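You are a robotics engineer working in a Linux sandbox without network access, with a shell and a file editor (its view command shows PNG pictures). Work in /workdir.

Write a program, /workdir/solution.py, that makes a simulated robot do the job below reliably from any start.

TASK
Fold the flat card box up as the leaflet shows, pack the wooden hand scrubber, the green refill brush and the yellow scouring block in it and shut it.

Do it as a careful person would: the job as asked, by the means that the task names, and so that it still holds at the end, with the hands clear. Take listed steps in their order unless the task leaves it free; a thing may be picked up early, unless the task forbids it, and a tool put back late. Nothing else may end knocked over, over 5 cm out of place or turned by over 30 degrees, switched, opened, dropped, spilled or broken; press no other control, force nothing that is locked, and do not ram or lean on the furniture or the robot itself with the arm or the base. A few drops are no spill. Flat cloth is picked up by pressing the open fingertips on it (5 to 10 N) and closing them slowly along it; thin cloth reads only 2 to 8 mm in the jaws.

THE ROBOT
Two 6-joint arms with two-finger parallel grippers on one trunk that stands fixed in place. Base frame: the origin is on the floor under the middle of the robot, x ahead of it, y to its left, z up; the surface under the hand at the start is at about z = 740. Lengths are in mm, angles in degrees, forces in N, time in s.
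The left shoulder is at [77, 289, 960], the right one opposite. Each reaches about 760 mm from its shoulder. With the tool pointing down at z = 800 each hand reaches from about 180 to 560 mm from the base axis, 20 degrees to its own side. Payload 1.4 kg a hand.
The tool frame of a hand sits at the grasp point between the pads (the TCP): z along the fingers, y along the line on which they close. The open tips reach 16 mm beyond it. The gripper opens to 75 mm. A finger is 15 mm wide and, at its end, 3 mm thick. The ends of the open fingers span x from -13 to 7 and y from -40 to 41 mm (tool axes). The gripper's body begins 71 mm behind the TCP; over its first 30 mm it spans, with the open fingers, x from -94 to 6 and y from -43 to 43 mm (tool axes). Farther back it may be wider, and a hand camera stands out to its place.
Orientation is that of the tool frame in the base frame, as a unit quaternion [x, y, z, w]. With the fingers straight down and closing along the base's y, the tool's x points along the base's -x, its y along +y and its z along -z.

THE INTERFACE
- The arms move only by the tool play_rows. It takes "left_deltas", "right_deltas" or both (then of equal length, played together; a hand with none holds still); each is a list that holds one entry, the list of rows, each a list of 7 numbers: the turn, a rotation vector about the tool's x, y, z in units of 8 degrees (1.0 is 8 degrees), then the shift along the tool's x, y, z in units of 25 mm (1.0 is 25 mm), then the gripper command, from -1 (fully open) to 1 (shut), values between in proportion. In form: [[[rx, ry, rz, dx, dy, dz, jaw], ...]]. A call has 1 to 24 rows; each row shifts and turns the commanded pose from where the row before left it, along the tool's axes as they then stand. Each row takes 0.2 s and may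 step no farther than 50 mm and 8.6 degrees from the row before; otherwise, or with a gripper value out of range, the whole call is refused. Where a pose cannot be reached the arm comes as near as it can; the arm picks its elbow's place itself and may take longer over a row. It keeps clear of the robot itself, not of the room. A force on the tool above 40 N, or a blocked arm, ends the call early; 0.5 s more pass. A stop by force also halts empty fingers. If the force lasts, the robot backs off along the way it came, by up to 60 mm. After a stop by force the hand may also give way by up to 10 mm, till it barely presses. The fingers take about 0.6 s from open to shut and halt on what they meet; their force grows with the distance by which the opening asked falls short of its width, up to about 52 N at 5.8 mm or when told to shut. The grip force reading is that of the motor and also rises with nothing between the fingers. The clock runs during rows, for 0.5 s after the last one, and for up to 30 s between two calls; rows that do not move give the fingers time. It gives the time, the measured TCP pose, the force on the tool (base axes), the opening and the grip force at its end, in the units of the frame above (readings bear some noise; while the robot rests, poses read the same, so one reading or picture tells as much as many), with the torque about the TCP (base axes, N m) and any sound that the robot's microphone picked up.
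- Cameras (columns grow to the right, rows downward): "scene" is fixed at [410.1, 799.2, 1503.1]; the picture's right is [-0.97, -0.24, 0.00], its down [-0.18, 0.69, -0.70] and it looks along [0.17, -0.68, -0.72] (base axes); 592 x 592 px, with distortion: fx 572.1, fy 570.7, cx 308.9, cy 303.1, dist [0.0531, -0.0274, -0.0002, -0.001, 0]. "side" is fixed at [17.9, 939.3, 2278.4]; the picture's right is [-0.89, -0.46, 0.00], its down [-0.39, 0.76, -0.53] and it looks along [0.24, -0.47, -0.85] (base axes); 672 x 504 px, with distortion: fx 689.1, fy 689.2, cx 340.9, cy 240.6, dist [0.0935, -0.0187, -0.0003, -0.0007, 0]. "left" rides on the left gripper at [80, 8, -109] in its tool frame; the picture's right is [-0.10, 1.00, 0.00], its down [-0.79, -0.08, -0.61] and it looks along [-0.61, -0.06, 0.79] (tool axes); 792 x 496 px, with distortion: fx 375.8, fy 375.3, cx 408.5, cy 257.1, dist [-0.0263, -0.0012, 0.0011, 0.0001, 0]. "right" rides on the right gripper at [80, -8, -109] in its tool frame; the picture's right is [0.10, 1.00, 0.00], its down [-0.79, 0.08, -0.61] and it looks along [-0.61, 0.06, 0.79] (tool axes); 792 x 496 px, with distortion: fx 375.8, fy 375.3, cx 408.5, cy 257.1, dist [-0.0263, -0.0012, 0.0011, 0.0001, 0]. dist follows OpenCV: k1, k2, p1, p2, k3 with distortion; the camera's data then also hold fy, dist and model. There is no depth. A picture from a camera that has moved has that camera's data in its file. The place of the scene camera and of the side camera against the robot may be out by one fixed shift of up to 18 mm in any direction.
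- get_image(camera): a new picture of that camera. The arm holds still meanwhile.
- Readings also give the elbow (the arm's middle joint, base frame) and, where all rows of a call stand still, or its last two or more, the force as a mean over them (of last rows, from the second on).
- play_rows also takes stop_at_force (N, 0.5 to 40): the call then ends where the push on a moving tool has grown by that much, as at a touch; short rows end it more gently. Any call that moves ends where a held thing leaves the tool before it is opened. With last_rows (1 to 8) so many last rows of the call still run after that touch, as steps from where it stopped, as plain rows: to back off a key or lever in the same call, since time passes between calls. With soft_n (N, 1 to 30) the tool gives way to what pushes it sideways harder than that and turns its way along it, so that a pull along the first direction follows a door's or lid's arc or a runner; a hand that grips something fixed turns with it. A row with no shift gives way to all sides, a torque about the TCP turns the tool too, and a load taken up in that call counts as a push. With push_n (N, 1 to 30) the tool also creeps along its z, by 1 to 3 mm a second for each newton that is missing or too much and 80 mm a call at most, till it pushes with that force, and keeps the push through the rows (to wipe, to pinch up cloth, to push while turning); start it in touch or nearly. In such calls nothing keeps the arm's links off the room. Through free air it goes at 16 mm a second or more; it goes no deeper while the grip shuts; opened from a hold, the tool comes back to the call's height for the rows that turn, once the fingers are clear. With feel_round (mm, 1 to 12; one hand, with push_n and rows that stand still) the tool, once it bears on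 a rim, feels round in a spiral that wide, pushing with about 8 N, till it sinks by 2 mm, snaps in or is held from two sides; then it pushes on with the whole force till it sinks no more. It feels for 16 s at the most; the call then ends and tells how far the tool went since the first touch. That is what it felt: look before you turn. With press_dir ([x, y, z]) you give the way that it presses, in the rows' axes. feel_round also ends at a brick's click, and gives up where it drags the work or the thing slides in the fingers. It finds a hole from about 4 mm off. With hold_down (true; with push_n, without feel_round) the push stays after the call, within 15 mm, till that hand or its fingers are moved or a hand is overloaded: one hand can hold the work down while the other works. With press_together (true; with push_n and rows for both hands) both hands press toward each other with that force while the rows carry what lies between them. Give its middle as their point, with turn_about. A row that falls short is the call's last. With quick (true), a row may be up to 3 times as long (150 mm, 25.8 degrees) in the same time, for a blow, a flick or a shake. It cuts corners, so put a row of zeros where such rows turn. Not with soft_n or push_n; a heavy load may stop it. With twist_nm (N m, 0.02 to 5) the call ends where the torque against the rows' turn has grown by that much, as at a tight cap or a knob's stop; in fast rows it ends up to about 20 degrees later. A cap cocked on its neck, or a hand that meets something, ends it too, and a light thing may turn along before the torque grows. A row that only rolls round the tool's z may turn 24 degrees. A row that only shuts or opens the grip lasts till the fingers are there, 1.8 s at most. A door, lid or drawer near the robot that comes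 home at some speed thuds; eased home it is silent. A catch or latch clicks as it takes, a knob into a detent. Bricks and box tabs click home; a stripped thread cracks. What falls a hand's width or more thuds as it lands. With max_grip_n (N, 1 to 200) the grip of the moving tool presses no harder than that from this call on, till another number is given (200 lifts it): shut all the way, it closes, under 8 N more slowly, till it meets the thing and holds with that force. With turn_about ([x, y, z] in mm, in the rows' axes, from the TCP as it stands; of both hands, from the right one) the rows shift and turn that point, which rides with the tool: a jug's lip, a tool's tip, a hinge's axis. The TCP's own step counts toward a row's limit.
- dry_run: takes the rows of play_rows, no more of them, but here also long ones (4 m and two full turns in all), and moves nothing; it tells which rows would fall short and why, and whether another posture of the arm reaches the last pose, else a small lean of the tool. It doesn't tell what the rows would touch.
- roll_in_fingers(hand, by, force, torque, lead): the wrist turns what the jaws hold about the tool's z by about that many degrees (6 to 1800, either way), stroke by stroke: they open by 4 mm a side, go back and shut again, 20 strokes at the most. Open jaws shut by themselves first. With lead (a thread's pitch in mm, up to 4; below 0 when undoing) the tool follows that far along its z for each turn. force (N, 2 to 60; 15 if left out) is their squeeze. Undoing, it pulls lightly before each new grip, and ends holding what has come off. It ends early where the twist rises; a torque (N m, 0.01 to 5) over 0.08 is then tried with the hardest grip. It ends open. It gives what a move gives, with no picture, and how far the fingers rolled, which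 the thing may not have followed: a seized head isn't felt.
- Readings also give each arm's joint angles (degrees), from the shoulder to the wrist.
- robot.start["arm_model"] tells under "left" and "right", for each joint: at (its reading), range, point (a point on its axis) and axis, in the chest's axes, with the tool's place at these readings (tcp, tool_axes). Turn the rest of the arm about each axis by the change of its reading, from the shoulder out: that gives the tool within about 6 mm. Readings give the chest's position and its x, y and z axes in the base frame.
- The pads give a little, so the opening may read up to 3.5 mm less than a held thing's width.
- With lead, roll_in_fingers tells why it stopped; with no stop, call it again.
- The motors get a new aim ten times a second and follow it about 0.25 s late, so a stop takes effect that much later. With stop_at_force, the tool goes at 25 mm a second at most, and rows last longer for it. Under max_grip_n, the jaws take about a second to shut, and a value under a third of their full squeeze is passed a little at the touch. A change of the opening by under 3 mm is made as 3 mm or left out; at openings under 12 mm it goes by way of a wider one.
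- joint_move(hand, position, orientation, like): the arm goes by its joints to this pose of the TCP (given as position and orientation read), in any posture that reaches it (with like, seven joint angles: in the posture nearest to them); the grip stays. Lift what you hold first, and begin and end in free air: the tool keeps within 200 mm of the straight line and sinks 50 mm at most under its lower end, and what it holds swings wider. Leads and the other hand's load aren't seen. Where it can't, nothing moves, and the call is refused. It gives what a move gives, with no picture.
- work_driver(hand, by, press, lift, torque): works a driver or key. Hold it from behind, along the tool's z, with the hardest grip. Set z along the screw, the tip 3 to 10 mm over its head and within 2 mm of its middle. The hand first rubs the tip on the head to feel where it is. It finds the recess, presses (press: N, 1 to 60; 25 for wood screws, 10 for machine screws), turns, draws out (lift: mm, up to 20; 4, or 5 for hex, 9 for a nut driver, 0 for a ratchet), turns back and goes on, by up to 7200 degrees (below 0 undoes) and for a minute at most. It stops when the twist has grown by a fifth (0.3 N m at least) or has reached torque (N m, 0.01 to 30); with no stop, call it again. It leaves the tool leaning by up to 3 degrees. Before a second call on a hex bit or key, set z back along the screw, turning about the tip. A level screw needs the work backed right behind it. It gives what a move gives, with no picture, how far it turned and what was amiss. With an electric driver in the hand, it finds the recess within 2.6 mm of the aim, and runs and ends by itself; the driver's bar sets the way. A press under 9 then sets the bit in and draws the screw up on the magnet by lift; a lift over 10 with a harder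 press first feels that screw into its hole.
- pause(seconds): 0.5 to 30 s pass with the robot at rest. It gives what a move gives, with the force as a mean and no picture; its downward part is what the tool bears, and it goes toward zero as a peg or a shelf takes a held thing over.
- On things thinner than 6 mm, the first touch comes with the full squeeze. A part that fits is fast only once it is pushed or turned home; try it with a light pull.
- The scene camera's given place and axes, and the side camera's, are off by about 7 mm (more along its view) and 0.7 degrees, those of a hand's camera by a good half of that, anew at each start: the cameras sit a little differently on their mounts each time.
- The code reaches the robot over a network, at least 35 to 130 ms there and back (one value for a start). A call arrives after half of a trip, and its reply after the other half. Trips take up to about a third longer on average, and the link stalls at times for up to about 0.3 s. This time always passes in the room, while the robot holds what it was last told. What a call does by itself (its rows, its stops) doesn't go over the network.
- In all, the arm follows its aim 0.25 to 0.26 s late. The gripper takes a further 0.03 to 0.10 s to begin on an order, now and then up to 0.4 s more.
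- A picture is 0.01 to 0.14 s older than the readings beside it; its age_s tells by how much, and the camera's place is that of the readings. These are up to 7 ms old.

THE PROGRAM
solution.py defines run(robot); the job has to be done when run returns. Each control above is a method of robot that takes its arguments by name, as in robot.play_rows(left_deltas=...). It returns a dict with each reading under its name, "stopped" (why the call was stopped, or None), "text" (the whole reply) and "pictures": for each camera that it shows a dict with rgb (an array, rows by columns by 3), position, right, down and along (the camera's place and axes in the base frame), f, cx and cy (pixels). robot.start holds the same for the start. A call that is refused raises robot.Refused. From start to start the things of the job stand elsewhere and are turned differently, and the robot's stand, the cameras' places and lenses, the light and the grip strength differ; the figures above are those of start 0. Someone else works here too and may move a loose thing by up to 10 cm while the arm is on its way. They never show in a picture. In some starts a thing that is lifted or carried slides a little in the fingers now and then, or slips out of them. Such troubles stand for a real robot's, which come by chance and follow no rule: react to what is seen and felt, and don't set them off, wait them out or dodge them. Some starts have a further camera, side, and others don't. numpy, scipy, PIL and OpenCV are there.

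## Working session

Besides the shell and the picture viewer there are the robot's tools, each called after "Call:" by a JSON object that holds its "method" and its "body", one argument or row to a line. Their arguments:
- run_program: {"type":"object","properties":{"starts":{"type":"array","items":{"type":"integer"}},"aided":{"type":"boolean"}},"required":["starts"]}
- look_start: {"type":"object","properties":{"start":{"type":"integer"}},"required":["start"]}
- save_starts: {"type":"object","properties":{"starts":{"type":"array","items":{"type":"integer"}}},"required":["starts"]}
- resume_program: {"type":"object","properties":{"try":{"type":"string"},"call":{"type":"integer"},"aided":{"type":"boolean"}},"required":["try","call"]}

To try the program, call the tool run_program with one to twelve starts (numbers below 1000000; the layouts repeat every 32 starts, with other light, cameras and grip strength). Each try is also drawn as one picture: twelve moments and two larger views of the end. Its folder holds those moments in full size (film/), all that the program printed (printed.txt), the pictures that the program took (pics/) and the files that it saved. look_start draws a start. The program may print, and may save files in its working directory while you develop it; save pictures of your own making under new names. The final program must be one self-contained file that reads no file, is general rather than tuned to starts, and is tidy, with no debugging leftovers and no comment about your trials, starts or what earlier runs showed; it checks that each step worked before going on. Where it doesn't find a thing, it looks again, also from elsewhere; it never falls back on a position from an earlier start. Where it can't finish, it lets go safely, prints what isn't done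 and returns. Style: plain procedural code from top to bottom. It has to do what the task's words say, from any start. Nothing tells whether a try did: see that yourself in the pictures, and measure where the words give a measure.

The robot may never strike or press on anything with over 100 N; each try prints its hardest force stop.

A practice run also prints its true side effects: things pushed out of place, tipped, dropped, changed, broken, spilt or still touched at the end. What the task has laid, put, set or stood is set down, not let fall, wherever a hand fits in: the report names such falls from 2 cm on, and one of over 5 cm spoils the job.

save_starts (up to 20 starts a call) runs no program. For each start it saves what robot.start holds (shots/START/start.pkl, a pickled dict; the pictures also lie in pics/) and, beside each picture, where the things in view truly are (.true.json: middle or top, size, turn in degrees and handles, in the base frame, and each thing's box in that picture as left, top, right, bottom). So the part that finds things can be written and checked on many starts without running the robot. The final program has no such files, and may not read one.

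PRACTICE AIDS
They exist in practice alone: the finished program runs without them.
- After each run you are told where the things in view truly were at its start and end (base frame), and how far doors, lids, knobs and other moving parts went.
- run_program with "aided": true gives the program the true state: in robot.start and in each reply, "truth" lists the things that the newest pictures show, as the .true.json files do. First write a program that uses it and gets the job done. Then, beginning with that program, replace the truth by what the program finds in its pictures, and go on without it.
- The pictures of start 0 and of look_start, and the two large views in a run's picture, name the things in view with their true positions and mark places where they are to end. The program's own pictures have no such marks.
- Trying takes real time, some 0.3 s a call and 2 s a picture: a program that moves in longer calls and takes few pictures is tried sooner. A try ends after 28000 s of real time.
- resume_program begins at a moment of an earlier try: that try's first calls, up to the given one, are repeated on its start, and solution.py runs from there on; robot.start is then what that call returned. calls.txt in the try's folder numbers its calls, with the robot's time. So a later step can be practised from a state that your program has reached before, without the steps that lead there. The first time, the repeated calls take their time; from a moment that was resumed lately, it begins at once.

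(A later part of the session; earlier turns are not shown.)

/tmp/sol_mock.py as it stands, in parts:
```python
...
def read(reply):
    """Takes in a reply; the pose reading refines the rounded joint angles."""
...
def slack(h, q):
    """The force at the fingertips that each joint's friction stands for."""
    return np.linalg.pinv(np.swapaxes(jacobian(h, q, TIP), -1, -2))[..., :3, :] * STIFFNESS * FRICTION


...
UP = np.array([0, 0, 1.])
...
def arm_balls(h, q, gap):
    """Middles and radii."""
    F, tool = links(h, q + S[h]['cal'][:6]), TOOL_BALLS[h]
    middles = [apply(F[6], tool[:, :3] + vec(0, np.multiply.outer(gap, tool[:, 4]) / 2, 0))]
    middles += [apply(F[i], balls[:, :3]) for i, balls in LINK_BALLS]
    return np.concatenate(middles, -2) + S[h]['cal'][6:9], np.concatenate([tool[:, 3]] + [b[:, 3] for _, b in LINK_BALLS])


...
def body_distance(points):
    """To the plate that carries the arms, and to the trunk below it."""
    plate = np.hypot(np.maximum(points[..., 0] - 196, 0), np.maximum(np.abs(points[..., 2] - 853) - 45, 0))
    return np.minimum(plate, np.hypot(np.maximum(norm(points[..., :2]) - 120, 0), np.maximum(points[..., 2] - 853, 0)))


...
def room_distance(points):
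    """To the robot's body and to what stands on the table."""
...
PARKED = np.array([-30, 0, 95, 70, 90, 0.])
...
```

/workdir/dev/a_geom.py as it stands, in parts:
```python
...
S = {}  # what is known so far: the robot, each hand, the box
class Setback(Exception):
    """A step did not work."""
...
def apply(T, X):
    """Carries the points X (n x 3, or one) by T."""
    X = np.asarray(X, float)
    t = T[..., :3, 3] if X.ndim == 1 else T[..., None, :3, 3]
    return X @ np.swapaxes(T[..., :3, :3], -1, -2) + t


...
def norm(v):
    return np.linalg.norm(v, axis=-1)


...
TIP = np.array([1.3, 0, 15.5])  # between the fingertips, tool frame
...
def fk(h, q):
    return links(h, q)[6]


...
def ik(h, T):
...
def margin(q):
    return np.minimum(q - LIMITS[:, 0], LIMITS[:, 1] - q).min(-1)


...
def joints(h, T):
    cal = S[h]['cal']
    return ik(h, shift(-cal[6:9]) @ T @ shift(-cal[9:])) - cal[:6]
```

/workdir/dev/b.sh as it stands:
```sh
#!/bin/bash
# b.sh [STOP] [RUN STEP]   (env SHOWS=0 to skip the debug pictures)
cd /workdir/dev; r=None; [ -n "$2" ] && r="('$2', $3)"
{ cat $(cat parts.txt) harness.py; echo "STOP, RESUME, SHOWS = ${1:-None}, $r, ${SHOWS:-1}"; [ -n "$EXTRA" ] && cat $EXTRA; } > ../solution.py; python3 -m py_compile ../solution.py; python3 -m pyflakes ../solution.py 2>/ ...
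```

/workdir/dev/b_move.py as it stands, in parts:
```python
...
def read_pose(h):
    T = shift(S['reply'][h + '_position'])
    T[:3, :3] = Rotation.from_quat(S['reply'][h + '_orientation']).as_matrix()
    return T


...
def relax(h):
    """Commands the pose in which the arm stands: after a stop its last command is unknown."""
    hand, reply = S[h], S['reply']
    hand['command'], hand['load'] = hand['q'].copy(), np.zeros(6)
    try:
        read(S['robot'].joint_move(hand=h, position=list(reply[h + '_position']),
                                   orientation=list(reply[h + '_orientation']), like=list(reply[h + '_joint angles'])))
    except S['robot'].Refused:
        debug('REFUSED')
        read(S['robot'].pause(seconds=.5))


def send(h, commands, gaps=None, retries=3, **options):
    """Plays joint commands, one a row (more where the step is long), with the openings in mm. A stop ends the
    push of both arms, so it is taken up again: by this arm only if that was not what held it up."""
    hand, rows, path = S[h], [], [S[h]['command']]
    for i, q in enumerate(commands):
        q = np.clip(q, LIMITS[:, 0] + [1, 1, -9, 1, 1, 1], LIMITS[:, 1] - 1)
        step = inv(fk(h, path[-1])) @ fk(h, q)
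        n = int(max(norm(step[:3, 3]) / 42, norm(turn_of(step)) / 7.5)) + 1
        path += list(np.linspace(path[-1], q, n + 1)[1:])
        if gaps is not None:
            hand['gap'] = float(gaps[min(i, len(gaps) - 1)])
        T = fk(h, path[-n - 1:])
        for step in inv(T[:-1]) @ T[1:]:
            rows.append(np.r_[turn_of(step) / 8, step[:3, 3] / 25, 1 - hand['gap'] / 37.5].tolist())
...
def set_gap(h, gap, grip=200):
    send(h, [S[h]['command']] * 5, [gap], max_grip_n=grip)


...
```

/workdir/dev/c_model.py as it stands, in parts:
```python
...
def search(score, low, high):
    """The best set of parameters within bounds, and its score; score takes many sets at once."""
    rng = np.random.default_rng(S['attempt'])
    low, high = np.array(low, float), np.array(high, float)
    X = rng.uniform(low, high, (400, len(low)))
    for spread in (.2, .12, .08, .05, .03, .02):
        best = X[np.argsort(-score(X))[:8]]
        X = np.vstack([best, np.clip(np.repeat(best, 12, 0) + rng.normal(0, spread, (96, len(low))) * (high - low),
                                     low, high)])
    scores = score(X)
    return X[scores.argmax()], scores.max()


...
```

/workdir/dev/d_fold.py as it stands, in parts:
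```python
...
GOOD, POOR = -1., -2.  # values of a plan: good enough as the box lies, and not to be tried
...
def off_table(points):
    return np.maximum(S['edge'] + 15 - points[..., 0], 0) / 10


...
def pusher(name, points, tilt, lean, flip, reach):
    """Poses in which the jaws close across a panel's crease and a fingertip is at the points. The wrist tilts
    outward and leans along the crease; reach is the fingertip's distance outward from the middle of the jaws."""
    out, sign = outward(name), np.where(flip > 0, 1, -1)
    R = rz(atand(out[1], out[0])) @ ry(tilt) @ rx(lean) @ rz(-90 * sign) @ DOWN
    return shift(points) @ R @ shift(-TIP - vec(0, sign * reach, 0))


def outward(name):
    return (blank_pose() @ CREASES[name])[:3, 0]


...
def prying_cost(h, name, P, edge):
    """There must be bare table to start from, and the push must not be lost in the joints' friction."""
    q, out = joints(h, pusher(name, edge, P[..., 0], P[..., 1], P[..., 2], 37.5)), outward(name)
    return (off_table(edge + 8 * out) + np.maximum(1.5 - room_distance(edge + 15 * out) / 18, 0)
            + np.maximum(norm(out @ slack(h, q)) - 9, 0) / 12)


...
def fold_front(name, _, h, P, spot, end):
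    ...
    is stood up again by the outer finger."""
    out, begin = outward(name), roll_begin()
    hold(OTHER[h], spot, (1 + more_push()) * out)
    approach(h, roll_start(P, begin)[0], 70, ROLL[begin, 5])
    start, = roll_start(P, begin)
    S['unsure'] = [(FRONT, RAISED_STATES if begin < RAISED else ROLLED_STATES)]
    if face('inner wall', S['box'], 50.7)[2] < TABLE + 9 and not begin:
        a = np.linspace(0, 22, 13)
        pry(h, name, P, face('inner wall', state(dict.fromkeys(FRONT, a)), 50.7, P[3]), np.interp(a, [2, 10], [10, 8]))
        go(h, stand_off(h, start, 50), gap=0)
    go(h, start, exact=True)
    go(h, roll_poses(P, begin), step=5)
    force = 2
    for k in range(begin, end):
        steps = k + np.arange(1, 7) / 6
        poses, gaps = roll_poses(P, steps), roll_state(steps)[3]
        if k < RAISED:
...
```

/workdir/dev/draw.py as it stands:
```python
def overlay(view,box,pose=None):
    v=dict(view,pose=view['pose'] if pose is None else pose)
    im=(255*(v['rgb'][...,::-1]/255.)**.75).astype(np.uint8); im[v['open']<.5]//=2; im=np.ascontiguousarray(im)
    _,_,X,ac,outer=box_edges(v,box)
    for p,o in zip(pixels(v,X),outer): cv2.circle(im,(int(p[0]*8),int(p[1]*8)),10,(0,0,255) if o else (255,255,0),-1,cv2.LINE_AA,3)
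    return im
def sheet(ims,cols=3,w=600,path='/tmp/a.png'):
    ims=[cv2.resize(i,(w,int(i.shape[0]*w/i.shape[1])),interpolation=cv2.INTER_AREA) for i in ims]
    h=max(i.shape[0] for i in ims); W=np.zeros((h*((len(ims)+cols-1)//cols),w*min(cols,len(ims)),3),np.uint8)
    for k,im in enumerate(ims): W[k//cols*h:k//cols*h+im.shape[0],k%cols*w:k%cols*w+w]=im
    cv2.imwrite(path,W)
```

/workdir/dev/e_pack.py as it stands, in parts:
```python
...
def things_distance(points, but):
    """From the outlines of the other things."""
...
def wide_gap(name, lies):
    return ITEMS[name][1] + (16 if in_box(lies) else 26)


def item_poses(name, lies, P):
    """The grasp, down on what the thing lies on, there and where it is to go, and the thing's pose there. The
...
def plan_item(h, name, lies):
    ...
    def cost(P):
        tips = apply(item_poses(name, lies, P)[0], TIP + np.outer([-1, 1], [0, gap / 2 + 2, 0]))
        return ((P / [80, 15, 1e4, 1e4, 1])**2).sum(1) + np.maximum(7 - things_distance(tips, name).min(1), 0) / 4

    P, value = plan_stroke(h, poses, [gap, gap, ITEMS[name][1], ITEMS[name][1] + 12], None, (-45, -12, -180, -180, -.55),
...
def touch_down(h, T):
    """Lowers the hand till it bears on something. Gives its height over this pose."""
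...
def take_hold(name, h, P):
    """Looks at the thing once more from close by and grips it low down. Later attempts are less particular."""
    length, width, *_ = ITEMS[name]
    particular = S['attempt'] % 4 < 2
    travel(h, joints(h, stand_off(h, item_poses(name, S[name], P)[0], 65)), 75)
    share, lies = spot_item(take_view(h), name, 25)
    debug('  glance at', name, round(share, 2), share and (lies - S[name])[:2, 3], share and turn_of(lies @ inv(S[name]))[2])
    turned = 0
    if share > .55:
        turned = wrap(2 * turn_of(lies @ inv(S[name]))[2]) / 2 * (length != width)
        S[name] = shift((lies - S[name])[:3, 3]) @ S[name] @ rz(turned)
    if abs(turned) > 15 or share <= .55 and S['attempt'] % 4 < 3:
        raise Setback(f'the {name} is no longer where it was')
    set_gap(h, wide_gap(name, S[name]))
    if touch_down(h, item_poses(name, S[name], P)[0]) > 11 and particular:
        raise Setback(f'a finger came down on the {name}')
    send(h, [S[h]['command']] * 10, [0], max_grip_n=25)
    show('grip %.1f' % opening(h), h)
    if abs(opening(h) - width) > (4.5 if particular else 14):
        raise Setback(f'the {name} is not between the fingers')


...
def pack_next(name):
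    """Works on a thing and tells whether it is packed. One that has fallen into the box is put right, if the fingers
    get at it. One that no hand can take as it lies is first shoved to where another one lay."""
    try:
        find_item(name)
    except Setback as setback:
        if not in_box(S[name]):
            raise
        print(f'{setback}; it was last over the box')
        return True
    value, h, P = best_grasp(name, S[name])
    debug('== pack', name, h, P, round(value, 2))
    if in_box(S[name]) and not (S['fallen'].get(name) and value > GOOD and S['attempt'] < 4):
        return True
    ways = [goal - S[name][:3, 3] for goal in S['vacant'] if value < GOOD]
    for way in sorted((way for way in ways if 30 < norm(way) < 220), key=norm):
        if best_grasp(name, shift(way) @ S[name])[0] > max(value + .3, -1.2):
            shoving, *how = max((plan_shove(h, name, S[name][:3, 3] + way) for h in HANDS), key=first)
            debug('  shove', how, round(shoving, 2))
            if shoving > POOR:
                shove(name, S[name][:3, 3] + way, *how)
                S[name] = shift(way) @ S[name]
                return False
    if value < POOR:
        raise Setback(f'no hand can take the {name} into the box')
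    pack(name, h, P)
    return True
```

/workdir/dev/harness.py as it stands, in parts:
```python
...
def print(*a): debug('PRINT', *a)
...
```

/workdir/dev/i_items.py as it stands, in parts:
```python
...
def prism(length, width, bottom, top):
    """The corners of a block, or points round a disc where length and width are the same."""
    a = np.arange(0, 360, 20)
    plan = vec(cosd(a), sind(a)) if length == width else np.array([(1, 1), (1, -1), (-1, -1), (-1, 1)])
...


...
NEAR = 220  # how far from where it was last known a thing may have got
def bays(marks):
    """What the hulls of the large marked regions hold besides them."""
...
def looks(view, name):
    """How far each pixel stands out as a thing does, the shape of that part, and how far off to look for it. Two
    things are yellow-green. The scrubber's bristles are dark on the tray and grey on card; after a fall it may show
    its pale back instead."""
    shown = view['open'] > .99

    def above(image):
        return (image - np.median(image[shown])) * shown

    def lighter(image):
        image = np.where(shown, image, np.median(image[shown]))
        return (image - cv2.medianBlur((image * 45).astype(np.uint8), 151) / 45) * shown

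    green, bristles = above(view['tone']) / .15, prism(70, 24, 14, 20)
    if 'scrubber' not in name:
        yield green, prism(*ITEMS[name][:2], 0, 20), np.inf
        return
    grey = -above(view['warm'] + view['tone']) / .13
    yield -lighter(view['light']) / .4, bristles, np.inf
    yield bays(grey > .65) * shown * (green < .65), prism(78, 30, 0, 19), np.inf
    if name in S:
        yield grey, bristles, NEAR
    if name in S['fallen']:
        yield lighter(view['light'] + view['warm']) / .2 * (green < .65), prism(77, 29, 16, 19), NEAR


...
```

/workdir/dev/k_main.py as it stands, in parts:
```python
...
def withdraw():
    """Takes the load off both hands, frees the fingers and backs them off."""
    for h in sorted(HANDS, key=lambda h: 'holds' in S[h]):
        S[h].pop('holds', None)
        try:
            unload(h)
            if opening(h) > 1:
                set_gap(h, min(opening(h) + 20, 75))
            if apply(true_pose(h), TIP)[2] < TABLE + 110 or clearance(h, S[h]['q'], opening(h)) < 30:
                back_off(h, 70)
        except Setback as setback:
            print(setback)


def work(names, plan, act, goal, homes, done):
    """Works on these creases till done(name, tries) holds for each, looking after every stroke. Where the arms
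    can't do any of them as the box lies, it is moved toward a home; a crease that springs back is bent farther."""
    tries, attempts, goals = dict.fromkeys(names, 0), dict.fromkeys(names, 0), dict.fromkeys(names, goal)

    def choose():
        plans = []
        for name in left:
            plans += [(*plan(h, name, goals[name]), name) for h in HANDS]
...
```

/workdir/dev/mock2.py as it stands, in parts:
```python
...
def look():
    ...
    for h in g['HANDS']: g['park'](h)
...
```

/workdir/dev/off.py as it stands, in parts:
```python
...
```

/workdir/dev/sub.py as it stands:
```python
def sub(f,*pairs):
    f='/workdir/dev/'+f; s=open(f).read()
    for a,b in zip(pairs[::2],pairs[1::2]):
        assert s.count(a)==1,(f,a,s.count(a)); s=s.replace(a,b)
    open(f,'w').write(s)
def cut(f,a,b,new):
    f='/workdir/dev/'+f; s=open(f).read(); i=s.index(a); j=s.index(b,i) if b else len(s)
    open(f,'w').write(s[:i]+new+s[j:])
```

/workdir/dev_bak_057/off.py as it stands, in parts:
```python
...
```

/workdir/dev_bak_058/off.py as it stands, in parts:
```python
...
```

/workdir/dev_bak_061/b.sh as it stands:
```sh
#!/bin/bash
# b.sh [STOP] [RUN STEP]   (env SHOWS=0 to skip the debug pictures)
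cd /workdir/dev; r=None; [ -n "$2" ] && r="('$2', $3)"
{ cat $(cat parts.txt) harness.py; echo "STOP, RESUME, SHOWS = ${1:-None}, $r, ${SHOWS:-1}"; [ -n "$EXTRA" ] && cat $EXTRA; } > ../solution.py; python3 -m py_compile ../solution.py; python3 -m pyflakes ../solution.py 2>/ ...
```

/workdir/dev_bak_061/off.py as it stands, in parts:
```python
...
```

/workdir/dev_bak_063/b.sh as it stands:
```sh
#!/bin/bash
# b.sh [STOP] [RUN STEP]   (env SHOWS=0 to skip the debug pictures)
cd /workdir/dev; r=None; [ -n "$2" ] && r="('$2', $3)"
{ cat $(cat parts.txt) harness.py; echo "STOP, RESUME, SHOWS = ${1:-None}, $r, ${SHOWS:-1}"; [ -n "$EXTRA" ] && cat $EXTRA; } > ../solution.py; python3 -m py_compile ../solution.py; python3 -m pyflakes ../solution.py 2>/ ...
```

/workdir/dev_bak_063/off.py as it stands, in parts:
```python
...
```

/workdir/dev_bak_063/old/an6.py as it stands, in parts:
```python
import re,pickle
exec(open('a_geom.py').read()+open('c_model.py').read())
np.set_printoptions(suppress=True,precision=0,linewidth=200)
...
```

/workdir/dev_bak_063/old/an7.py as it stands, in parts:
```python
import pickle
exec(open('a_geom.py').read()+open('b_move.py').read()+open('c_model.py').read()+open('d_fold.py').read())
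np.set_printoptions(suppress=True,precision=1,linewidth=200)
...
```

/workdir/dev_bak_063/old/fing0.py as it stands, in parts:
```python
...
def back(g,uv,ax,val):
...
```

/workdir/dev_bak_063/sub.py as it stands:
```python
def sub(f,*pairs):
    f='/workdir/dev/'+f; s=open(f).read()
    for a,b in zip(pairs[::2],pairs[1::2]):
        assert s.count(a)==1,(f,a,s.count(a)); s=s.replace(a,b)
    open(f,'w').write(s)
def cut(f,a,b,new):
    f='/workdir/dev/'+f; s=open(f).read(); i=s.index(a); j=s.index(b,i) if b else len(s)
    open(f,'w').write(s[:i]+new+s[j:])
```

View /tmp/a.png

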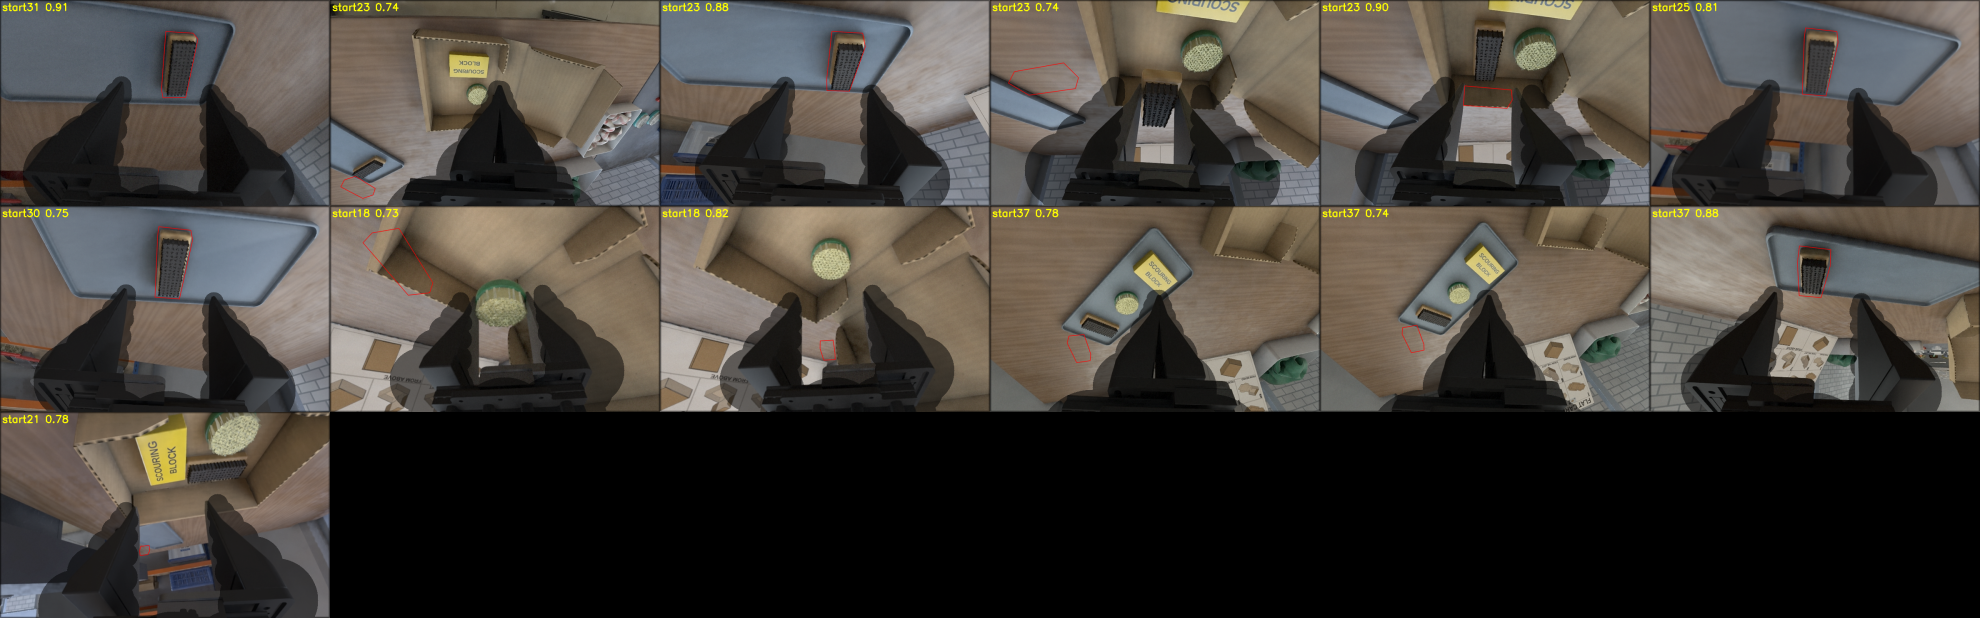

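```bash
cd /workdir/dev; cat > ed.py <<'E'
from sub import *
sub('i_items.py', """    grey = -above(view['warm'] + view['tone']) / .13
    yield -lighter(view['light']) / .4, bristles, np.inf
    yield bays(grey > .65) * shown * (green < .65), prism(78, 30, 0, 19), np.inf
    if name in S:
        yield grey, bristles, NEAR
""", """    yield -lighter(view['light']) / .4, bristles, np.inf
    if name in S:
        grey = -above(view['warm'] + view['tone']) / .13
        yield grey, bristles, NEAR
        yield bays(grey > .65) * shown * (green < .65), prism(78, 30, 0, 19), 25
""", """The scrubber's bristles are dark on the tray and grey on card; after a fall it may show
    its pale back instead.""", """The scrubber's bristles are dark on the tray and grey on card, and all of it is a gap in
    the tray's grey; after a fall it may show its pale back instead.""")
sub('e_pack.py', """        tips = apply(item_poses(name, lies, P)[0], TIP + np.outer([-1, 1], [0, gap / 2 + 2, 0]))
        return ((P / [80, 15, 1e4, 1e4, 1])**2).sum(1) + np.maximum(7 - things_distance(tips, name).min(1), 0) / 4
""", """        take = item_poses(name, lies, P)[0]
        tips, elbow = apply(take, TIP + np.outer([-1, 1], [0, gap / 2 + 2, 0])), joints(h, take)[:, 2]
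        return (((P / [80, 15, 1e4, 1e4, 1])**2).sum(1) + np.maximum(7 - things_distance(tips, name).min(1), 0) / 4
                + np.maximum(42 - elbow, 0) / 14)
""", """    set_gap(h, wide_gap(name, S[name]))
    if touch_down(h, item_poses(name, S[name], P)[0]) > 11 and particular:
""", """    take = item_poses(name, S[name], P)[0]
    if margin(joints(h, take)) < -2:
        raise Setback(f'the {name} is out of reach')
    set_gap(h, wide_gap(name, S[name]))
    if touch_down(h, take) > 11 and particular:
""", "if value < GOOD]\n", "if value < GOOD + .25 * min(S['attempt'], 2)]\n")
sub('b_move.py', "[1, 1, -9, 1, 1, 1]", "[1, 1, -6, 1, 1, 1]",
'''    """Commands the pose in which the arm stands: after a stop its last command is unknown."""
    hand, reply = S[h], S['reply']
    hand['command'], hand['load'] = hand['q'].copy(), np.zeros(6)
''', '''    """Commands the pose in which the arm stands, as after a stop its last command is unknown. An elbow that has
    gone past straight is bent back."""
    hand, reply = S[h], S['reply']
    hand['command'], hand['load'] = hand['q'].copy() if hand['q'][2] > 14 else ik(h, read_pose(h)), np.zeros(6)
''', "like=list(reply[h + '_joint angles'])", "like=list(np.insert(hand['command'], 2, 0))")
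sub('k_main.py', """        except Setback as setback:
            print(setback)
            withdraw()
            look()
        attempts[name] += 1""", """        except Setback as setback:
            recover(setback)
        attempts[name] += 1""", """            print(setback)
            withdraw()
            look()
            if max(""", """            recover(setback)
            if max(""", """def work(names""", '''def recover(setback, chances=2):
    """Gets the hands clear after a setback and finds the box again."""
    print(setback)
    withdraw()
    try:
        look()
    except Setback as another:
        if not chances:
            raise
        recover(another, chances - 1)


def work(names''')
sub('c_model.py', "X = rng.uniform(low, high, (400, len(low)))", "X = rng.uniform(low, high, (400 * min(S['attempt'] + 1, 3), len(low)))")
E
python3 ed.py; for s in 21 18 25 37 13 29 30; do echo == $s; grep -n "PRINT\|ODD\|TRAVEL\|REFUSED" ../runs/063_start$s/log.txt | cut -c1-200 | grep -v "held thing\|click, click" | head -8; done; sed -n 20,60p ../runs/063_start29/log.txt | cut -c1-250
```

```text
== 21
127:PRINT the inner wall is not between the fingers
128:  ODD None None ["left hand out of reach, approached as far as the arm can: row 17 (row 17: the arm would meet the robot's body; short by 3.0 mm and 2.0 degrees)"]
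129:PRINT the left arm was held up
== 18
220:  ODD None None ["right hand out of reach, approached as far as the arm can: row 1 (row 1: the arm would meet the robot's body; short by 5.0 mm and 0.0 degrees)"]
221:PRINT the right arm was held up
227:  ODD None None ["right hand out of reach, approached as far as the arm can: row 21 (row 21: the arm would meet the robot's body; short by 5.0 mm and 2.0 degrees)"]
228:PRINT the right arm was held up
234:  ODD None None ["right hand out of reach, approached as far as the arm can: row 18 (row 18: the arm would meet the robot's body; short by 9.0 mm and 3.0 degrees)"]
235:PRINT the right arm was held up
241:  ODD None None ["right hand out of reach, approached as far as the arm can: row 21 (row 21: the arm would meet the robot's body; short by 5.0 mm and 2.0 degrees)"]
242:PRINT the right arm was held up
== 25
38: [-0 3.0N r55] [6 3.8N r55] [8 4.8N r55] [9 5.9N r56] [9 7.0N r56] [9 8.1N r56] [10 9.1N r57]PRINT the right hand is far off its path
== 37
132:PRINT the inner wall is not between the fingers
== 13
== 29
32:  ODD None stopped in row 3 (left hand): the force on the tool passed its limit at 42 N (the readings are from after the stop); the commanded pose is now the measured one []
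34:PRINT the left arm was held up
40:  ODD None stopped in row 3 (left hand): the force on the tool passed its limit at 55 N (the readings are from after the stop); the commanded pose is now the measured one []
42:PRINT the left arm was held up
201: [3 3.0N r41] [10 3.7N r41] [15 4.7N r40] [19 5.7N r40] [51 6.2N r34]PRINT the right hand is far off its path
== 30
34: [0 3.0N r54]PRINT the right hand is far off its path
spot green refill brush 0.91 [ 512.9 -143.6]
spot wooden hand scrubber 0.6 [535.  -75.3]
spot wooden hand scrubber 0.97 [555.4 -70.8]
edge 260.0
CHECKPOINT 0 129.2 real 181 cpu 20 ['242612', '216860']
== left side 151 left [ 8.2  4.9  1.  -4.6 28.5] -0.74
  #1 glance right 104/117 at 432 204 -14 err [-4.6  0.7 -0.3]
    holds tip [-22.7 -40.2   4.5] F [ 3. -3. 26.]
  #2 glance left 70/82 at 435 203 -13 err [-2.2  0.2 -0. ]
    table tip [-155.1    4.4    0.8] F [-3.  0. 12.]
    bears tip [-155.7    4.1    0.4] F [-17.   0.   7.]
    pried err [-2.2  0.1  0. ] LS=18 tip [-164.9    4.2   39.3] F [ 4.  1. -2.]
  ODD None stopped in row 3 (left hand): the force on the tool passed its limit at 42 N (the readings are from after the stop); the commanded pose is now the measured one []
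      ['<lambda>', 'work', 'fold_side', 'bear', 'follow'] (array([ -5.9,  12.6, 166.9, -25.2,  76.2,  71.4]), [-2.0, 2.7, 6.4]) (array([46.3, 63.7, 64.3, 22.4, 76.4, 44.6]), [0.7, -1.9, 5.9])
PRINT the left arm was held up
  #4 look 0.80 at 434 204 -13 err [-2.6  0.8  0.2] LS=17 LF=-2
== left side 151 left [ 8.5  3.9  0.9 -3.6 27.8] -0.77
  #5 glance right 103/115 at 432 203 -13 err [-4.8 -0.2 -0. ]
    holds tip [  8.4 -43.9   6.1] F [ 5. -1. 25.]
  #6 glance left 74/93 at 435 202 -14 err [-1.9 -1.3 -0.1]
  ODD None stopped in row 3 (left hand): the force on the tool passed its limit at 55 N (the readings are from after the stop); the commanded pose is now the measured one []
      ['<lambda>', 'work', 'fold_side', 'bear', 'follow'] (array([ -4.1,  12.2, 166.8, -25. ,  78. ,  72.9]), [-3.8, 2.2, 7.0]) (array([43.4, 64.2, 64.2, 19.7, 75.6, 42.9]), [1.8, -2.3, 5.4])
PRINT the left arm was held up
  #7 look 0.91 at 434 205 -13 err [-2.4  1.1  0.1] LS=17 LF=-1 LB=1
== left side 151 left [ 8.9  4.   0.2 -4.  28. ] -0.75
  #8 glance right 100/114 at 433 204 -13 err [-3.8 -0.1  0. ]
    holds tip [-28.6 -40.7   6.5] F [ 8. -0. 25.]
  #9 glance left 74/89 at 435 203 -14 err [-2.1 -1.3 -0.3]
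    table tip [-156.8    4.3    2.2] F [-9.  3. 23.]
    bears tip [-158.7    3.5    1.7] F [-19.   6.  23.]
 [1 3.0N r62] [23 2.2N r43] [37 2.5N r43] [51 2.8N r41] [61 3.4N r41] [70 4.2N r39] [86 4.3N r39] [106 4.2N r41] [126 3.3N r42] [144 4.1N r42] [150 6.5N r42]    over err [-1.7 -1.7 -0. ] LS=150 LF=-39 LB=-39 tip [-61.1   5.6  24.4] F [-9.  0. 12.]
  #11 look 0.86 at 435 205 -13 err [-2.7 -0.2  0.3] LS=82(85) LF=-17 LB=-17
  in place right side -15.53
  place [405 160 -87] -0.56
  route [435.4 204.6 -13. ] [405 160 -87] [-0.3 -1.7 -0.8] [27. 27. 34. 44. 53. 54. 53. 51. 45. 35. 25. 16.]
  carry left left side [30.  -0.1  0.2  0.5] 4 -0.0
  #12 glance left 84/95 at 436 204 -14 err [-1.8 -1.2 -0.2]
 [0N 2.1] [0N 2.1] [1N 2.1] [1N 2.1]    led tip [-102.1   -1.3   30.7] F [-0. -5.  1.]
  #13 look 0.79 at 404 162 -87 err [-2.9  1.1 -0. ] LS=82 LF=-17 LB=-17
== right side 151 right [ 9.6  3.6 -0.5 -3.3 36.6] -0.57
  #14 glance left 45/76 at 404 160 -87 err [-3.1 -0.8 -0.2]
```

```bash
cd /workdir/dev; sed -n 103,152p ../runs/063_start21/log.txt | cut -c1-220; echo; sed -n 112,156p ../runs/063_start37/log.txt | cut -c1-220
```

```text
  route [401.7 136.8 -95.2] [380 140   0] [-9.5 14.5 14.4] [16. 30. 23. 20. 20. 34. 38. 40. 33. 30. 22. 16.]
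  carry left right side [30.  -0.1 -0.2 -0.7] 4 -0.0
  #37 glance left 79/83 at 405 140 -95 err [ 4.4 -0.6 -0.1]
 [0N 2.1] [0N 2.1] [0N 2.1] [0N 2.1] [1N 2.1] [1N 2.1]    led tip [97.1  0.2 31.7] F [-1. -0. -3.]
  #38 look 0.83 at 378 137 0 err [ 1.9 -2.4  0.3] LS=88 RS=88 LF=84(87) RF=88 LB=87 RB=90(88)
== front wall 0 right [ 7.9  0.6 -0.1 -0.4] 10 -0.24
  #39 glance left 50/73 at 378 139 0 err [ 2.5 -0.5  0.2]
    holds tip [-6.1 57.   6.5] F [-0.  3. 27.]
  #40 glance right 60/70 at 375 140 0 err [-1.   0.7  0.1]
    table tip [  -0.6 -193.2    1.1] F [-3. -2.  9.]
    bears tip [  -2.7 -191.1    1.2] F [ -5. -15.   2.]
    pried err [-1.   1.5  0. ] LF=87 RB=88 WT=6 tip [   1.  -182.6   70.6] F [5. 3. 0.]
 [1N 0.0]    k1 2N gap 0 tip [  -0.6 -167.6   33.8] F [ 0. -0. -2.]
 [0N 0.0]    k2 2N gap 0 err [-1.1  2.1  0.1] LF=87 RB=88 WT=6 r,off [ 8.8 23.8] tip [   1.2 -143.6   26.6] F [ 1. -1.  0.]
 [1N 0.0]    k3 2N gap 0 tip [   0.1 -119.9   58.3] F [-0. -2. -2.]
 [0N 35.8]    k4 2N gap 36 tip [  3.2 -78.7  64. ] F [-3. -2.  1.]
    k5 1N gap 45 tip [ -1.2 -71.1  51.2] F [ 4.  3. -2.]
    k6 0N gap 42 err [-1.1  2.7  0.1] LF=87 RB=88 WT=6 r,off [-55.8  35. ] tip [  0.9 -61.9  45.7] F [-1. -0. -2.]
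    k7 1N gap 33 tip [  2.3 -60.8  40.5] F [ 0. -0.  1.]
    k8 3N gap 23 err [-1.2  2.7  0.2] LF=87 RB=88 WT=6 r,off [-65.1  38.6] tip [  3.  -58.3  40.4] F [ 1.  2. -0.]
    k9 2N gap 17 tip [  2.9 -55.8  30.4] F [ 5.  4. -1.]
    k10 2N gap 27 err [-1.2  3.2  0.2] LF=87 RB=88 WT=6 r,off [-77.7  23.6] tip [  5.2 -44.   20.7] F [-4. -3. -1.]
    down 27 tip [ -0.6 -67.6   6.6] F [4. 7. 2.]
    squeezed gap 0.0 err [-1.3  3.3  0.1] LF=87 RF=79 RB=88 WT=6 tip [ -2.5 -71.3   7.5] F [ 1.  2. -1.]
PRINT the inner wall is not between the fingers
  ODD None None ["left hand out of reach, approached as far as the arm can: row 17 (row 17: the arm would meet the robot's body; short by 3.0 mm and 2.0 degrees)"]
PRINT the left arm was held up
  #47 look 0.85 at 379 136 -0 err [ 3.  -0.1  0. ] LS=85(89) RS=93 LF=81(87) RF=80 LB=91(88) RB=89 WT=0(6)
== front wall 0 right [ 8.   0.5 -0.3 -0.4] 10 -0.24
  #48 glance left 56/81 at 378 134 -0 err [ 2.2 -2.1 -0.2]
    holds tip [-7.3 59.4  5.3] F [-1.  6. 27.]
  #49 glance right 62/71 at 377 138 0 err [-0.2  3.1 -0. ]
    table tip [  -0.3 -193.1    1.2] F [ 2. -1.  9.]
    bears tip [  -3.6 -193.     1.3] F [ -6. -18.   3.]
    pried err [-0.5  4.1 -0.2] LS=88 RS=84 LF=87 RF=85 LB=88 FW=27 WT=16 tip [  -0.3 -183.3   71.4] F [ 5.  4. -0.]
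 [1N 0.0]    k1 2N gap 0 tip [  -1.4 -168.4   32. ] F [-1.  0. -3.]
 [0N 0.0]    k2 2N gap 0 err [-0.8  5.3 -0.1] LS=88 RS=84 LF=87 RF=85 LB=88 FW=30 WT=18 r,off [  4.1 -17.6] tip [  -0.3 -143.3   25.5] F [-5. -2.  2.]
 [1N 0.0]    k3 2N gap 0 tip [  -0.4 -122.3   53.4] F [-1. -2. -4.]
 [1N 36.1]    k4 2N gap 36 tip [  1.5 -77.1  67.8] F [-4. -5.  4.]
    k5 2N gap 46 tip [  1.3 -71.2  57.7] F [-2. -3.  5.]
    k6 5N gap 41 err [-0.9  5.6 -0.1] LS=88 RS=86 LF=96 RF=98 LB=88 FW=91 WT=74 IW=11 r,off [19.3 -0.1] tip [  1.5 -66.3  45.4] F [-1. -3.  6.]
  ODD None stopped in row 2 (right hand): the held thing left the tool; the commanded pose is now the measured one []
    k7 5N gap 31 tip [  1.5 -69.   42.5] F [-4. -8. 10.]
    k8 6N gap 21 err [-1.   5.8 -0. ] LS=91 LF=93 RF=93 LB=88 FW=91 WT=99 IW=36 r,off [12.4  2.3] tip [  0.2 -72.3  39.2] F [-4. -9.  8.]
    k9 8N gap 18 tip [ -0.2 -73.6  37.7] F [ 2. -5. 14.]
    k10 7N gap 26 err [-1.   5.9 -0. ] LS=91 LF=91 RF=91 LB=88 FW=90 WT=98 IW=55 r,off [32.5  2.4] tip [ -0.5 -70.4  23.7] F [ 0. -5.  9.]
    down 27 tip [  1.6 -72.   15.1] F [5. 4. 5.]
    squeezed gap 8.6 err [-1.1  6.   0.1] LS=90 RS=90 LF=90 RF=90 LB=88 FW=90 WT=71 IW=110 tip [ -0.5 -79.2  17.7] F [ 1.  1. -4.]
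    strip 10 gap 9.1 grip 13 err [-1.1  6.6  0. ] LS=90 RS=90 LF=90 RF=90 LB=88 FW=90 WT=78 IW=103 tip [ -0.2 -79.9  15.5] F [ 0.  0. 11.]
  ODD click, click None []

  #36 look 0.90 at 359 99 -8 err [-4.5  0.4  0.4] LS=88 RS=93 LF=84 RF=86 LB=91 RB=93
== front wall 0 right [ 8.  -0.1 -0.2  0.2] 10 -0.28
  #37 glance left 29/39 at 361 99 -8 err [-2.7 -0.4 -0.1]
    holds tip [ 6.6 53.1  4.2] F [-3.  4. 25.]
  #38 glance right 64/67 at 360 99 -8 err [-4.2  0.6  0. ]
    table tip [   0.4 -192.6   -1.5] F [0. 1. 9.]
    bears tip [  -2.2 -187.5   -1.6] F [ -4. -14.   3.]
    pried err [-4.3  0.8  0.1] WT=5 tip [  -2.  -181.2   70.9] F [ 3.  4. -1.]
 [1N 0.0]    k1 2N gap 0 tip [   0.8 -167.7   34. ] F [-2. -1.  0.]
 [1N 0.0]    k2 2N gap 0 err [-4.4  1.4  0.2] WT=4 r,off [ 8.8 24.6] tip [   0.  -144.1   27.1] F [ 3.  1. -2.]
 [0N 0.0]    k3 2N gap 0 tip [   1.1 -119.3   57.7] F [-3. -1.  1.]
 [0N 35.9]    k4 2N gap 36 tip [  0.4 -80.9  61.5] F [-3. -3.  1.]
    k5 1N gap 45 tip [  1.  -69.8  56.4] F [-1.  1. -2.]
    k6 0N gap 42 err [-4.4  1.5  0.2] WT=4 r,off [-54.7  32.8] tip [  0.2 -63.8  44.7] F [ 0.  0. -2.]
    k7 1N gap 33 tip [  1.8 -61.5  39.6] F [-4. -2.  1.]
    k8 2N gap 23 err [-4.4  1.6  0.2] WT=4 r,off [-68.9  37.3] tip [  5.1 -55.5  40.4] F [-1. -1.  1.]
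    k9 2N gap 17 tip [  4.3 -54.   34.3] F [ 1. -0. -1.]
    k10 2N gap 26 err [-4.3  1.8  0.2] WT=4 r,off [-79.2  22.1] tip [  4.1 -43.5  20.8] F [-5. -5.  1.]
    down 27 tip [ -0.1 -79.7   5.3] F [ 3.  3. -1.]
    squeezed gap 0.0 err [-4.3  2.2  0.3] WT=4 tip [ -3.1 -81.9   5.1] F [ 2.  2. -1.]
PRINT the inner wall is not between the fingers
  #45 look 0.87 at 359 99 -8 err [-5.4  2.2  0.2] LS=88 RS=94 LF=83(86) RF=88 LB=93(88) RB=93 WT=0(4)
== front wall 0 right [ 8.  -0.1 -0.2 -0.1] 10 -0.24
  #46 glance left 37/49 at 361 97 -9 err [-3.  -0.  -0.2]
    holds tip [-9.3 59.3  3.9] F [-2.  4. 25.]
  #47 glance right 61/66 at 361 100 -8 err [-3.4  3.4 -0. ]
    table tip [   2.7 -191.9   -1.3] F [-1.  0.  8.]
    bears tip [  -1.5 -190.6   -1.5] F [ -4. -17.   2.]
    pried err [-3.5  4.1 -0.3] RS=91 LF=86 LB=88 FW=18 WT=24 tip [  -0.7 -183.6   70.1] F [ 3.  2. -1.]
 [0N 0.0]    k1 2N gap 0 tip [  -0.1 -167.7   33.7] F [-1. -2. -1.]
 [0N 0.0]    k2 2N gap 0 err [-3.4  5.  -0.3] RS=91 LF=86 LB=88 FW=25 WT=28 r,off [  5.8 -10.7] tip [   2.5 -141.    28. ] F [-2. -3.  1.]
 [2N 0.0]    k3 2N gap 0 tip [  -0.6 -123.    55.1] F [ 4. -2. -4.]
 [1N 36.1]    k4 2N gap 36 tip [  3.5 -76.2  67.6] F [-4. -4.  3.]
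    k5 2N gap 46 tip [ -0.5 -69.6  57.5] F [-3. -5.  4.]
    k6 3N gap 41 err [-3.4  5.2 -0.3] RS=91 LF=92 RF=90 LB=88 FW=90 WT=68 IW=10 r,off [23.1  0.8] tip [ -0.2 -62.9  48.3] F [-4. -5.  7.]
    k7 5N gap 31 tip [ -0.7 -65.9  41.2] F [-1. -5.  9.]
  ODD None stopped in row 7 (right hand): the held thing left the tool; the commanded pose is now the measured one []
    k8 5N gap 21 err [-3.4  5.4 -0.3] RS=91 LF=90 LB=88 FW=90 WT=95 IW=44 r,off [16.3  0.8] tip [ -1.4 -69.2  37.4] F [-2. -6.  7.]
  ODD None stopped in row 7 (right hand): the held thing left the tool; the commanded pose is now the measured one []
    k9 5N gap 14 tip [ -2.  -72.9  35.9] F [-2. -9. 10.]
    k10 5N gap 26 err [-3.3  5.4 -0.3] RS=91 LF=90 LB=88 FW=90 WT=97 IW=57 r,off [36.5  0.4] tip [ -0.9 -67.3  20.8] F [ -2. -10.   7.]
    down 27 tip [  2.4 -68.5  15.2] F [3. 4. 4.]
    squeezed gap 8.7 err [-3.1  5.3 -0.1] RS=91 LF=90 LB=88 FW=90 WT=76 IW=104 tip [  0.4 -75.9  18.3] F [ 3.  3. -4.]
    strip 10 gap 9.2 grip 13 err [-3.1  6.2 -0.1] RS=91 LF=90 LB=88 FW=90 WT=80 IW=101 tip [  0.4 -76.2  15.5] F [ 0.  1. 12.]
  ODD click, click None []
```

```bash
cd /workdir/dev; cat > f5.py <<'E'
exec(open('/workdir/dev/off.py').read())
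for h,q in (('left',[-5.9,12.6,166.9,-25.2,76.2,71.4]),('left',[-4.1,12.2,166.8,-25,78,72.9]),('left',[-6.1,-23.5,137.9,49.9,50.4,-16.]),('right',[46.3,63.7,64.3,22.4,76.4,44.6]),('left',PARKED)):
    q=np.array(q); sl=slack(h,q)
    m,r=arm_balls(h,q,0); d=body_distance(m)-r
    print(h,q,norm(norm(sl)),np.abs(sl).sum(1),apply(fk(h,q),TIP),'body',d.min(),d.argmin(),m[d.argmin()],len(r))
    print(sl)
E
python3 f5.py; grep -h "pried" ../runs/06[13]*/log.txt | grep -c .; for d in ../runs/06[13]*; do echo -n "${d#../runs/} "; grep -A6 "== front wall" $d/log.txt | grep pried | grep -o "\(FW\|WT\|IW\)=[0-9]*" | tr '\n' ' '; grep -c "== front wall" $d/log.txt; done; grep -h "table tip" ../runs/06[13]*/log.txt | grep -o "F \[.*\]" | tr -d 'F[]' | awk '{print int(sqrt($1*$1+$2*$2+$3*$3)/4)*4}' | sort -n | uniq -c
```

```text
left [ -5.9  12.6 166.9 -25.2  76.2  71.4] 16.464862533054852 [ 9.4  5.7 16.6] [298.4 239.1 750.4] body -5.874887586565819 58 [208.1 184.8 868.1] 69
[[  0.4   3.8  -4.9   0.3   0.    0.1]
 [ -3.4   0.1  -1.    0.3  -0.4  -0.6]
 [ -0.  -14.7  -0.6   1.3  -0.    0. ]]
left [ -4.1  12.2 166.8 -25.   78.   72.9] 16.410545095370548 [ 9.4  5.4 16.5] [299.6 236.8 750.1] body -4.113503637898788 58 [209.9 180.  867. ] 69
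[[  0.2   3.9  -5.    0.3   0.    0. ]
 [ -3.4   0.   -0.7   0.2  -0.4  -0.6]
 [ -0.  -14.7  -0.6   1.3  -0.    0. ]]
left [ -6.1 -23.5 137.9  49.9  50.4 -16. ] 10.909967351201724 [11.7  9.8  6.6] [251.1 213.6 930. ] body 58.548184516345565 5 [246.2 215.  931.8] 69
[[ 0.3  7.9 -3.1 -0.3  0.   0.1]
 [-3.2  3.3 -1.7  0.6 -0.2 -0.8]
 [-0.  -1.5 -4.5  0.7 -0.   0. ]]
right [46.3 63.7 64.3 22.4 76.4 44.6] 14.544396231747502 [15.4 15.2  4.3] [406.6 169.3 746. ] body 51.014983357692586 66 [ 117.2 -240.2  991. ] 69
[[-0.8  5.7 -8.1  0.5 -0.1 -0.1]
 [ 0.8  5.8 -8.   0.4  0.1  0.1]
 [-0.  -3.7 -0.3  0.3 -0.  -0. ]]
left [-30.   0.  95.  70.  90.   0.] 10.442455237259049 [11.3  8.   7.4] [ 312.6  445.9 1003.7] body 90.0 66 [  77.3  310.  1030. ] 69
[[ 1.   6.  -4.1 -0.   0.1  0.2]
 [-1.8  3.4 -2.4 -0.  -0.1 -0.3]
 [-0.   1.1 -5.8  0.6 -0.   0. ]]
117
061_start10 FW=5 WT=28 1
061_start16 WT=14 1
061_start18 WT=10 2
061_start23 FW=4 WT=26 1
061_start25 WT=10 1
061_start28 WT=12 1
061_start32 WT=7 FW=24 WT=17 2
061_start35 0
061_start37 WT=8 2
061_start40 WT=13 1
061_start41 FW=5 WT=28 1
061_start6 FW=5 WT=26 1
063_start13 FW=14 WT=25 1
063_start17 WT=13 IW=3 3
063_start18 FW=5 WT=26 1
063_start21 WT=6 FW=27 WT=16 2
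063_start23 WT=10 1
063_start25 WT=9 1
063_start29 WT=8 1
063_start3 WT=8 2
063_start30 FW=4 WT=26 1
063_start31 FW=7 WT=26 1
063_start35 WT=10 3
063_start37 WT=5 FW=18 WT=24 2
     44 4
    144 8
     15 12
      1 16
      1 20
      1 24
      1 28
      1 32
```

```bash
cd /workdir/dev; cat > ed.py <<'E'
from sub import *
sub('d_fold.py', '''    """There must be bare table to start from, and the push must not be lost in the joints' friction."""
    q, out = joints(h, pusher(name, edge, P[..., 0], P[..., 1], P[..., 2], 37.5)), outward(name)
    return (off_table(edge + 8 * out) + np.maximum(1.5 - room_distance(edge + 15 * out) / 18, 0)
            + np.maximum(norm(out @ slack(h, q)) - 9, 0) / 12)
''', '''    """There must be bare table to start from, and neither touch nor push may be lost in the joints' friction."""
    lost, out = slack(h, joints(h, pusher(name, edge, P[..., 0], P[..., 1], P[..., 2], 37.5))), outward(name)
    return (off_table(edge + 8 * out) + np.maximum(1.5 - room_distance(edge + 15 * out) / 18, 0)
            + np.maximum(norm(out @ lost) - 9, 0) / 12 + np.maximum(norm(UP @ lost) - 10, 0) / 8)
''', "np.interp(a, [2, 10], [10, 8])", "np.interp(a, [2, 10], [10.8, 8.8])")
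E
python3 ed.py; ./b.sh; cat allmock.sh mksum.py
```

```text
#!/bin/bash
# allmock.sh [layouts] : kinematic dry runs from the synthetic checkpoints
mkdir -p /tmp/mk; cp /workdir/solution.py /tmp/mk/solution.py
echo ${@:-$(seq 0 31)} | tr ' ' '\n' | xargs -P 2 -I{} sh -c 'OPENBLAS_NUM_THREADS=1 SOL=/tmp/mk/solution.py nice -n 15 python3 /workdir/dev/mock2.py syn_start{} 0 > /tmp/mk/{}.txt 2>&1'
import re,sys,os
for n in map(int,sys.argv[1:]):
    t=open(f'/tmp/mk/{n}.txt').read()
    o=[]
    for l in t.split('\n'):
        if l.startswith('=='):
            v=float(l.split()[-1]); 
            if v<-1: o.append('%s %s %.1f'%(' '.join(l.split()[1:4])[:16],'',v))
        elif l.startswith('PRINT') or 'Error' in l: o.append('!'+l[6:70])
        elif l.startswith('  drag'): o.append('drag')
        elif l.startswith('  shove'): o.append('shove')
        elif l.startswith('TRAVEL'): o.append('tight')
    ck=re.findall(r'CHECK (\d+) cpu (\d+) rows (\d+)',t)
    print(n,ck[-1] if ck else None,'carries',t.count('  carry'),'; '.join(o)[:400])
```

```bash
cd /workdir/dev; time ./allmock.sh 29 13 18 31 21 3; python3 mksum.py 29 13 18 31 21 3
```

```text
29 ('10', '78', '4257') carries 6 drag; left side 151  -1.2; right back ear  -1.2
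13 ('10', '70', '4193') carries 6 
18 ('10', '48', '4211') carries 4 pack yellow scou  -4.1; shove
31 ('10', '61', '4285') carries 6 tight; pack wooden hand  -2.4; shove
21 ('10', '51', '4354') carries 5 pack yellow scou  -1.9
3 ('10', '88', '4478') carries 8 front wall 0  -1.2
real	4m9.812s
user	6m31.192s
sys	0m4.740s
```

```bash
cd /workdir/dev; grep -v "^    \|glance" /tmp/mk/29.txt | head -24 | cut -c1-150; grep -l "  drag" ../runs/06[13]*/log.txt; grep -h -A1 "  drag" ../runs/06[13]*/log.txt | cut -c1-150
```

```text
  in place left side -2.5
  place [450.  203.  -13.2] -2.09
  place [490.  243.  -13.2] -1.24
  place [450.  283.  -13.2] -2.77
  place [410.  203.  -13.2] -7.39
  place [530.  243.  -13.2] -2.89
  place [410.  283.  -13.2] -7.36
  place [450.  363.  -13.2] -4.53
  place [570.  223.  -13.2] -2.98
  place [610.  223.  -13.2] -3.58
  drag left [53. 40. -0.] [ -0.1  40.2 -96.1] -0.0
== left side 151 left [ 7.8  0.3  0.8  0.2 38.1] -1.22
  in place right side -20.39
  place [385 160 -87] -0.71
  route [490.  242.7 -13.2] [385 160 -87] [-0.4 -0.2  1.4] [24. 31. 23. 31. 41. 51. 54. 55. 48. 35. 20. 13.]
  carry left left side [30.  -0.1  0.2  0.5] 4 -0.0
== right side 151 right [ 8.1  0.1 -0.8  0.3 37.9] -0.71
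CHECK 1 cpu 19 rows 737
== left back ear 160 left [  2.2  29.   60.9   5.3  -9.9 -54.7] -0.48
  in place right front ear -1.25
  place [405 140 -87] -0.8
  route [385. 160. -87.] [405 140 -87] [-0.3  2.   1.3] [27. 27. 29. 29. 29. 27. 27. 25. 24. 20. 20. 16.]
  carry left right side [30.   0.3  0.1 -0.4] 2 -0.0
== left front ear 160 left [ -1.3  31.8 108.4 -39.5 -26.8 -78. ] -0.8
../runs/061_start16/log.txt
../runs/061_start25/log.txt
../runs/061_start40/log.txt
../runs/063_start17/log.txt
../runs/063_start25/log.txt
  drag left [104.  40.  -0.] [ 0.2 39.8 38.9] -0.0
  #1 glance left 65/76 at 365 179 -29 err [-9.1  3.9 -0.6]
--
  drag left [-61.6   0.   -0. ] [  -0.    40.1 -147.7] -0.0
  #1 glance left 45/51 at 534 201 43 err [-6.1  6.   0.4]
--
  drag left [  5. -60.  -0.] [-0.3 39.9 84.2] -0.0
  #1 glance left 47/55 at 405 326 -138 err [-6.8 -2.5  0.2]
--
  drag left [-23.2   0.   -0. ] [-0.  39.9 49.1] -0.0
  #1 glance left 77/98 at 453 260 -85 err [ 6.3 -0.3 -0.5]
--
  drag left [-61.6   0.   -0. ] [  -0.    40.1 -147.7] -0.0
  #1 glance left 47/53 at 534 201 43 err [-6.   5.9  0.4]
```

```bash
cd /workdir/dev; sed -i 's|np.maximum(norm(UP @ lost) - 10, 0) / 8|np.maximum(norm(UP @ lost) - 11, 0) / 12|' d_fold.py; ./b.sh
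```

```text
(no output)
```

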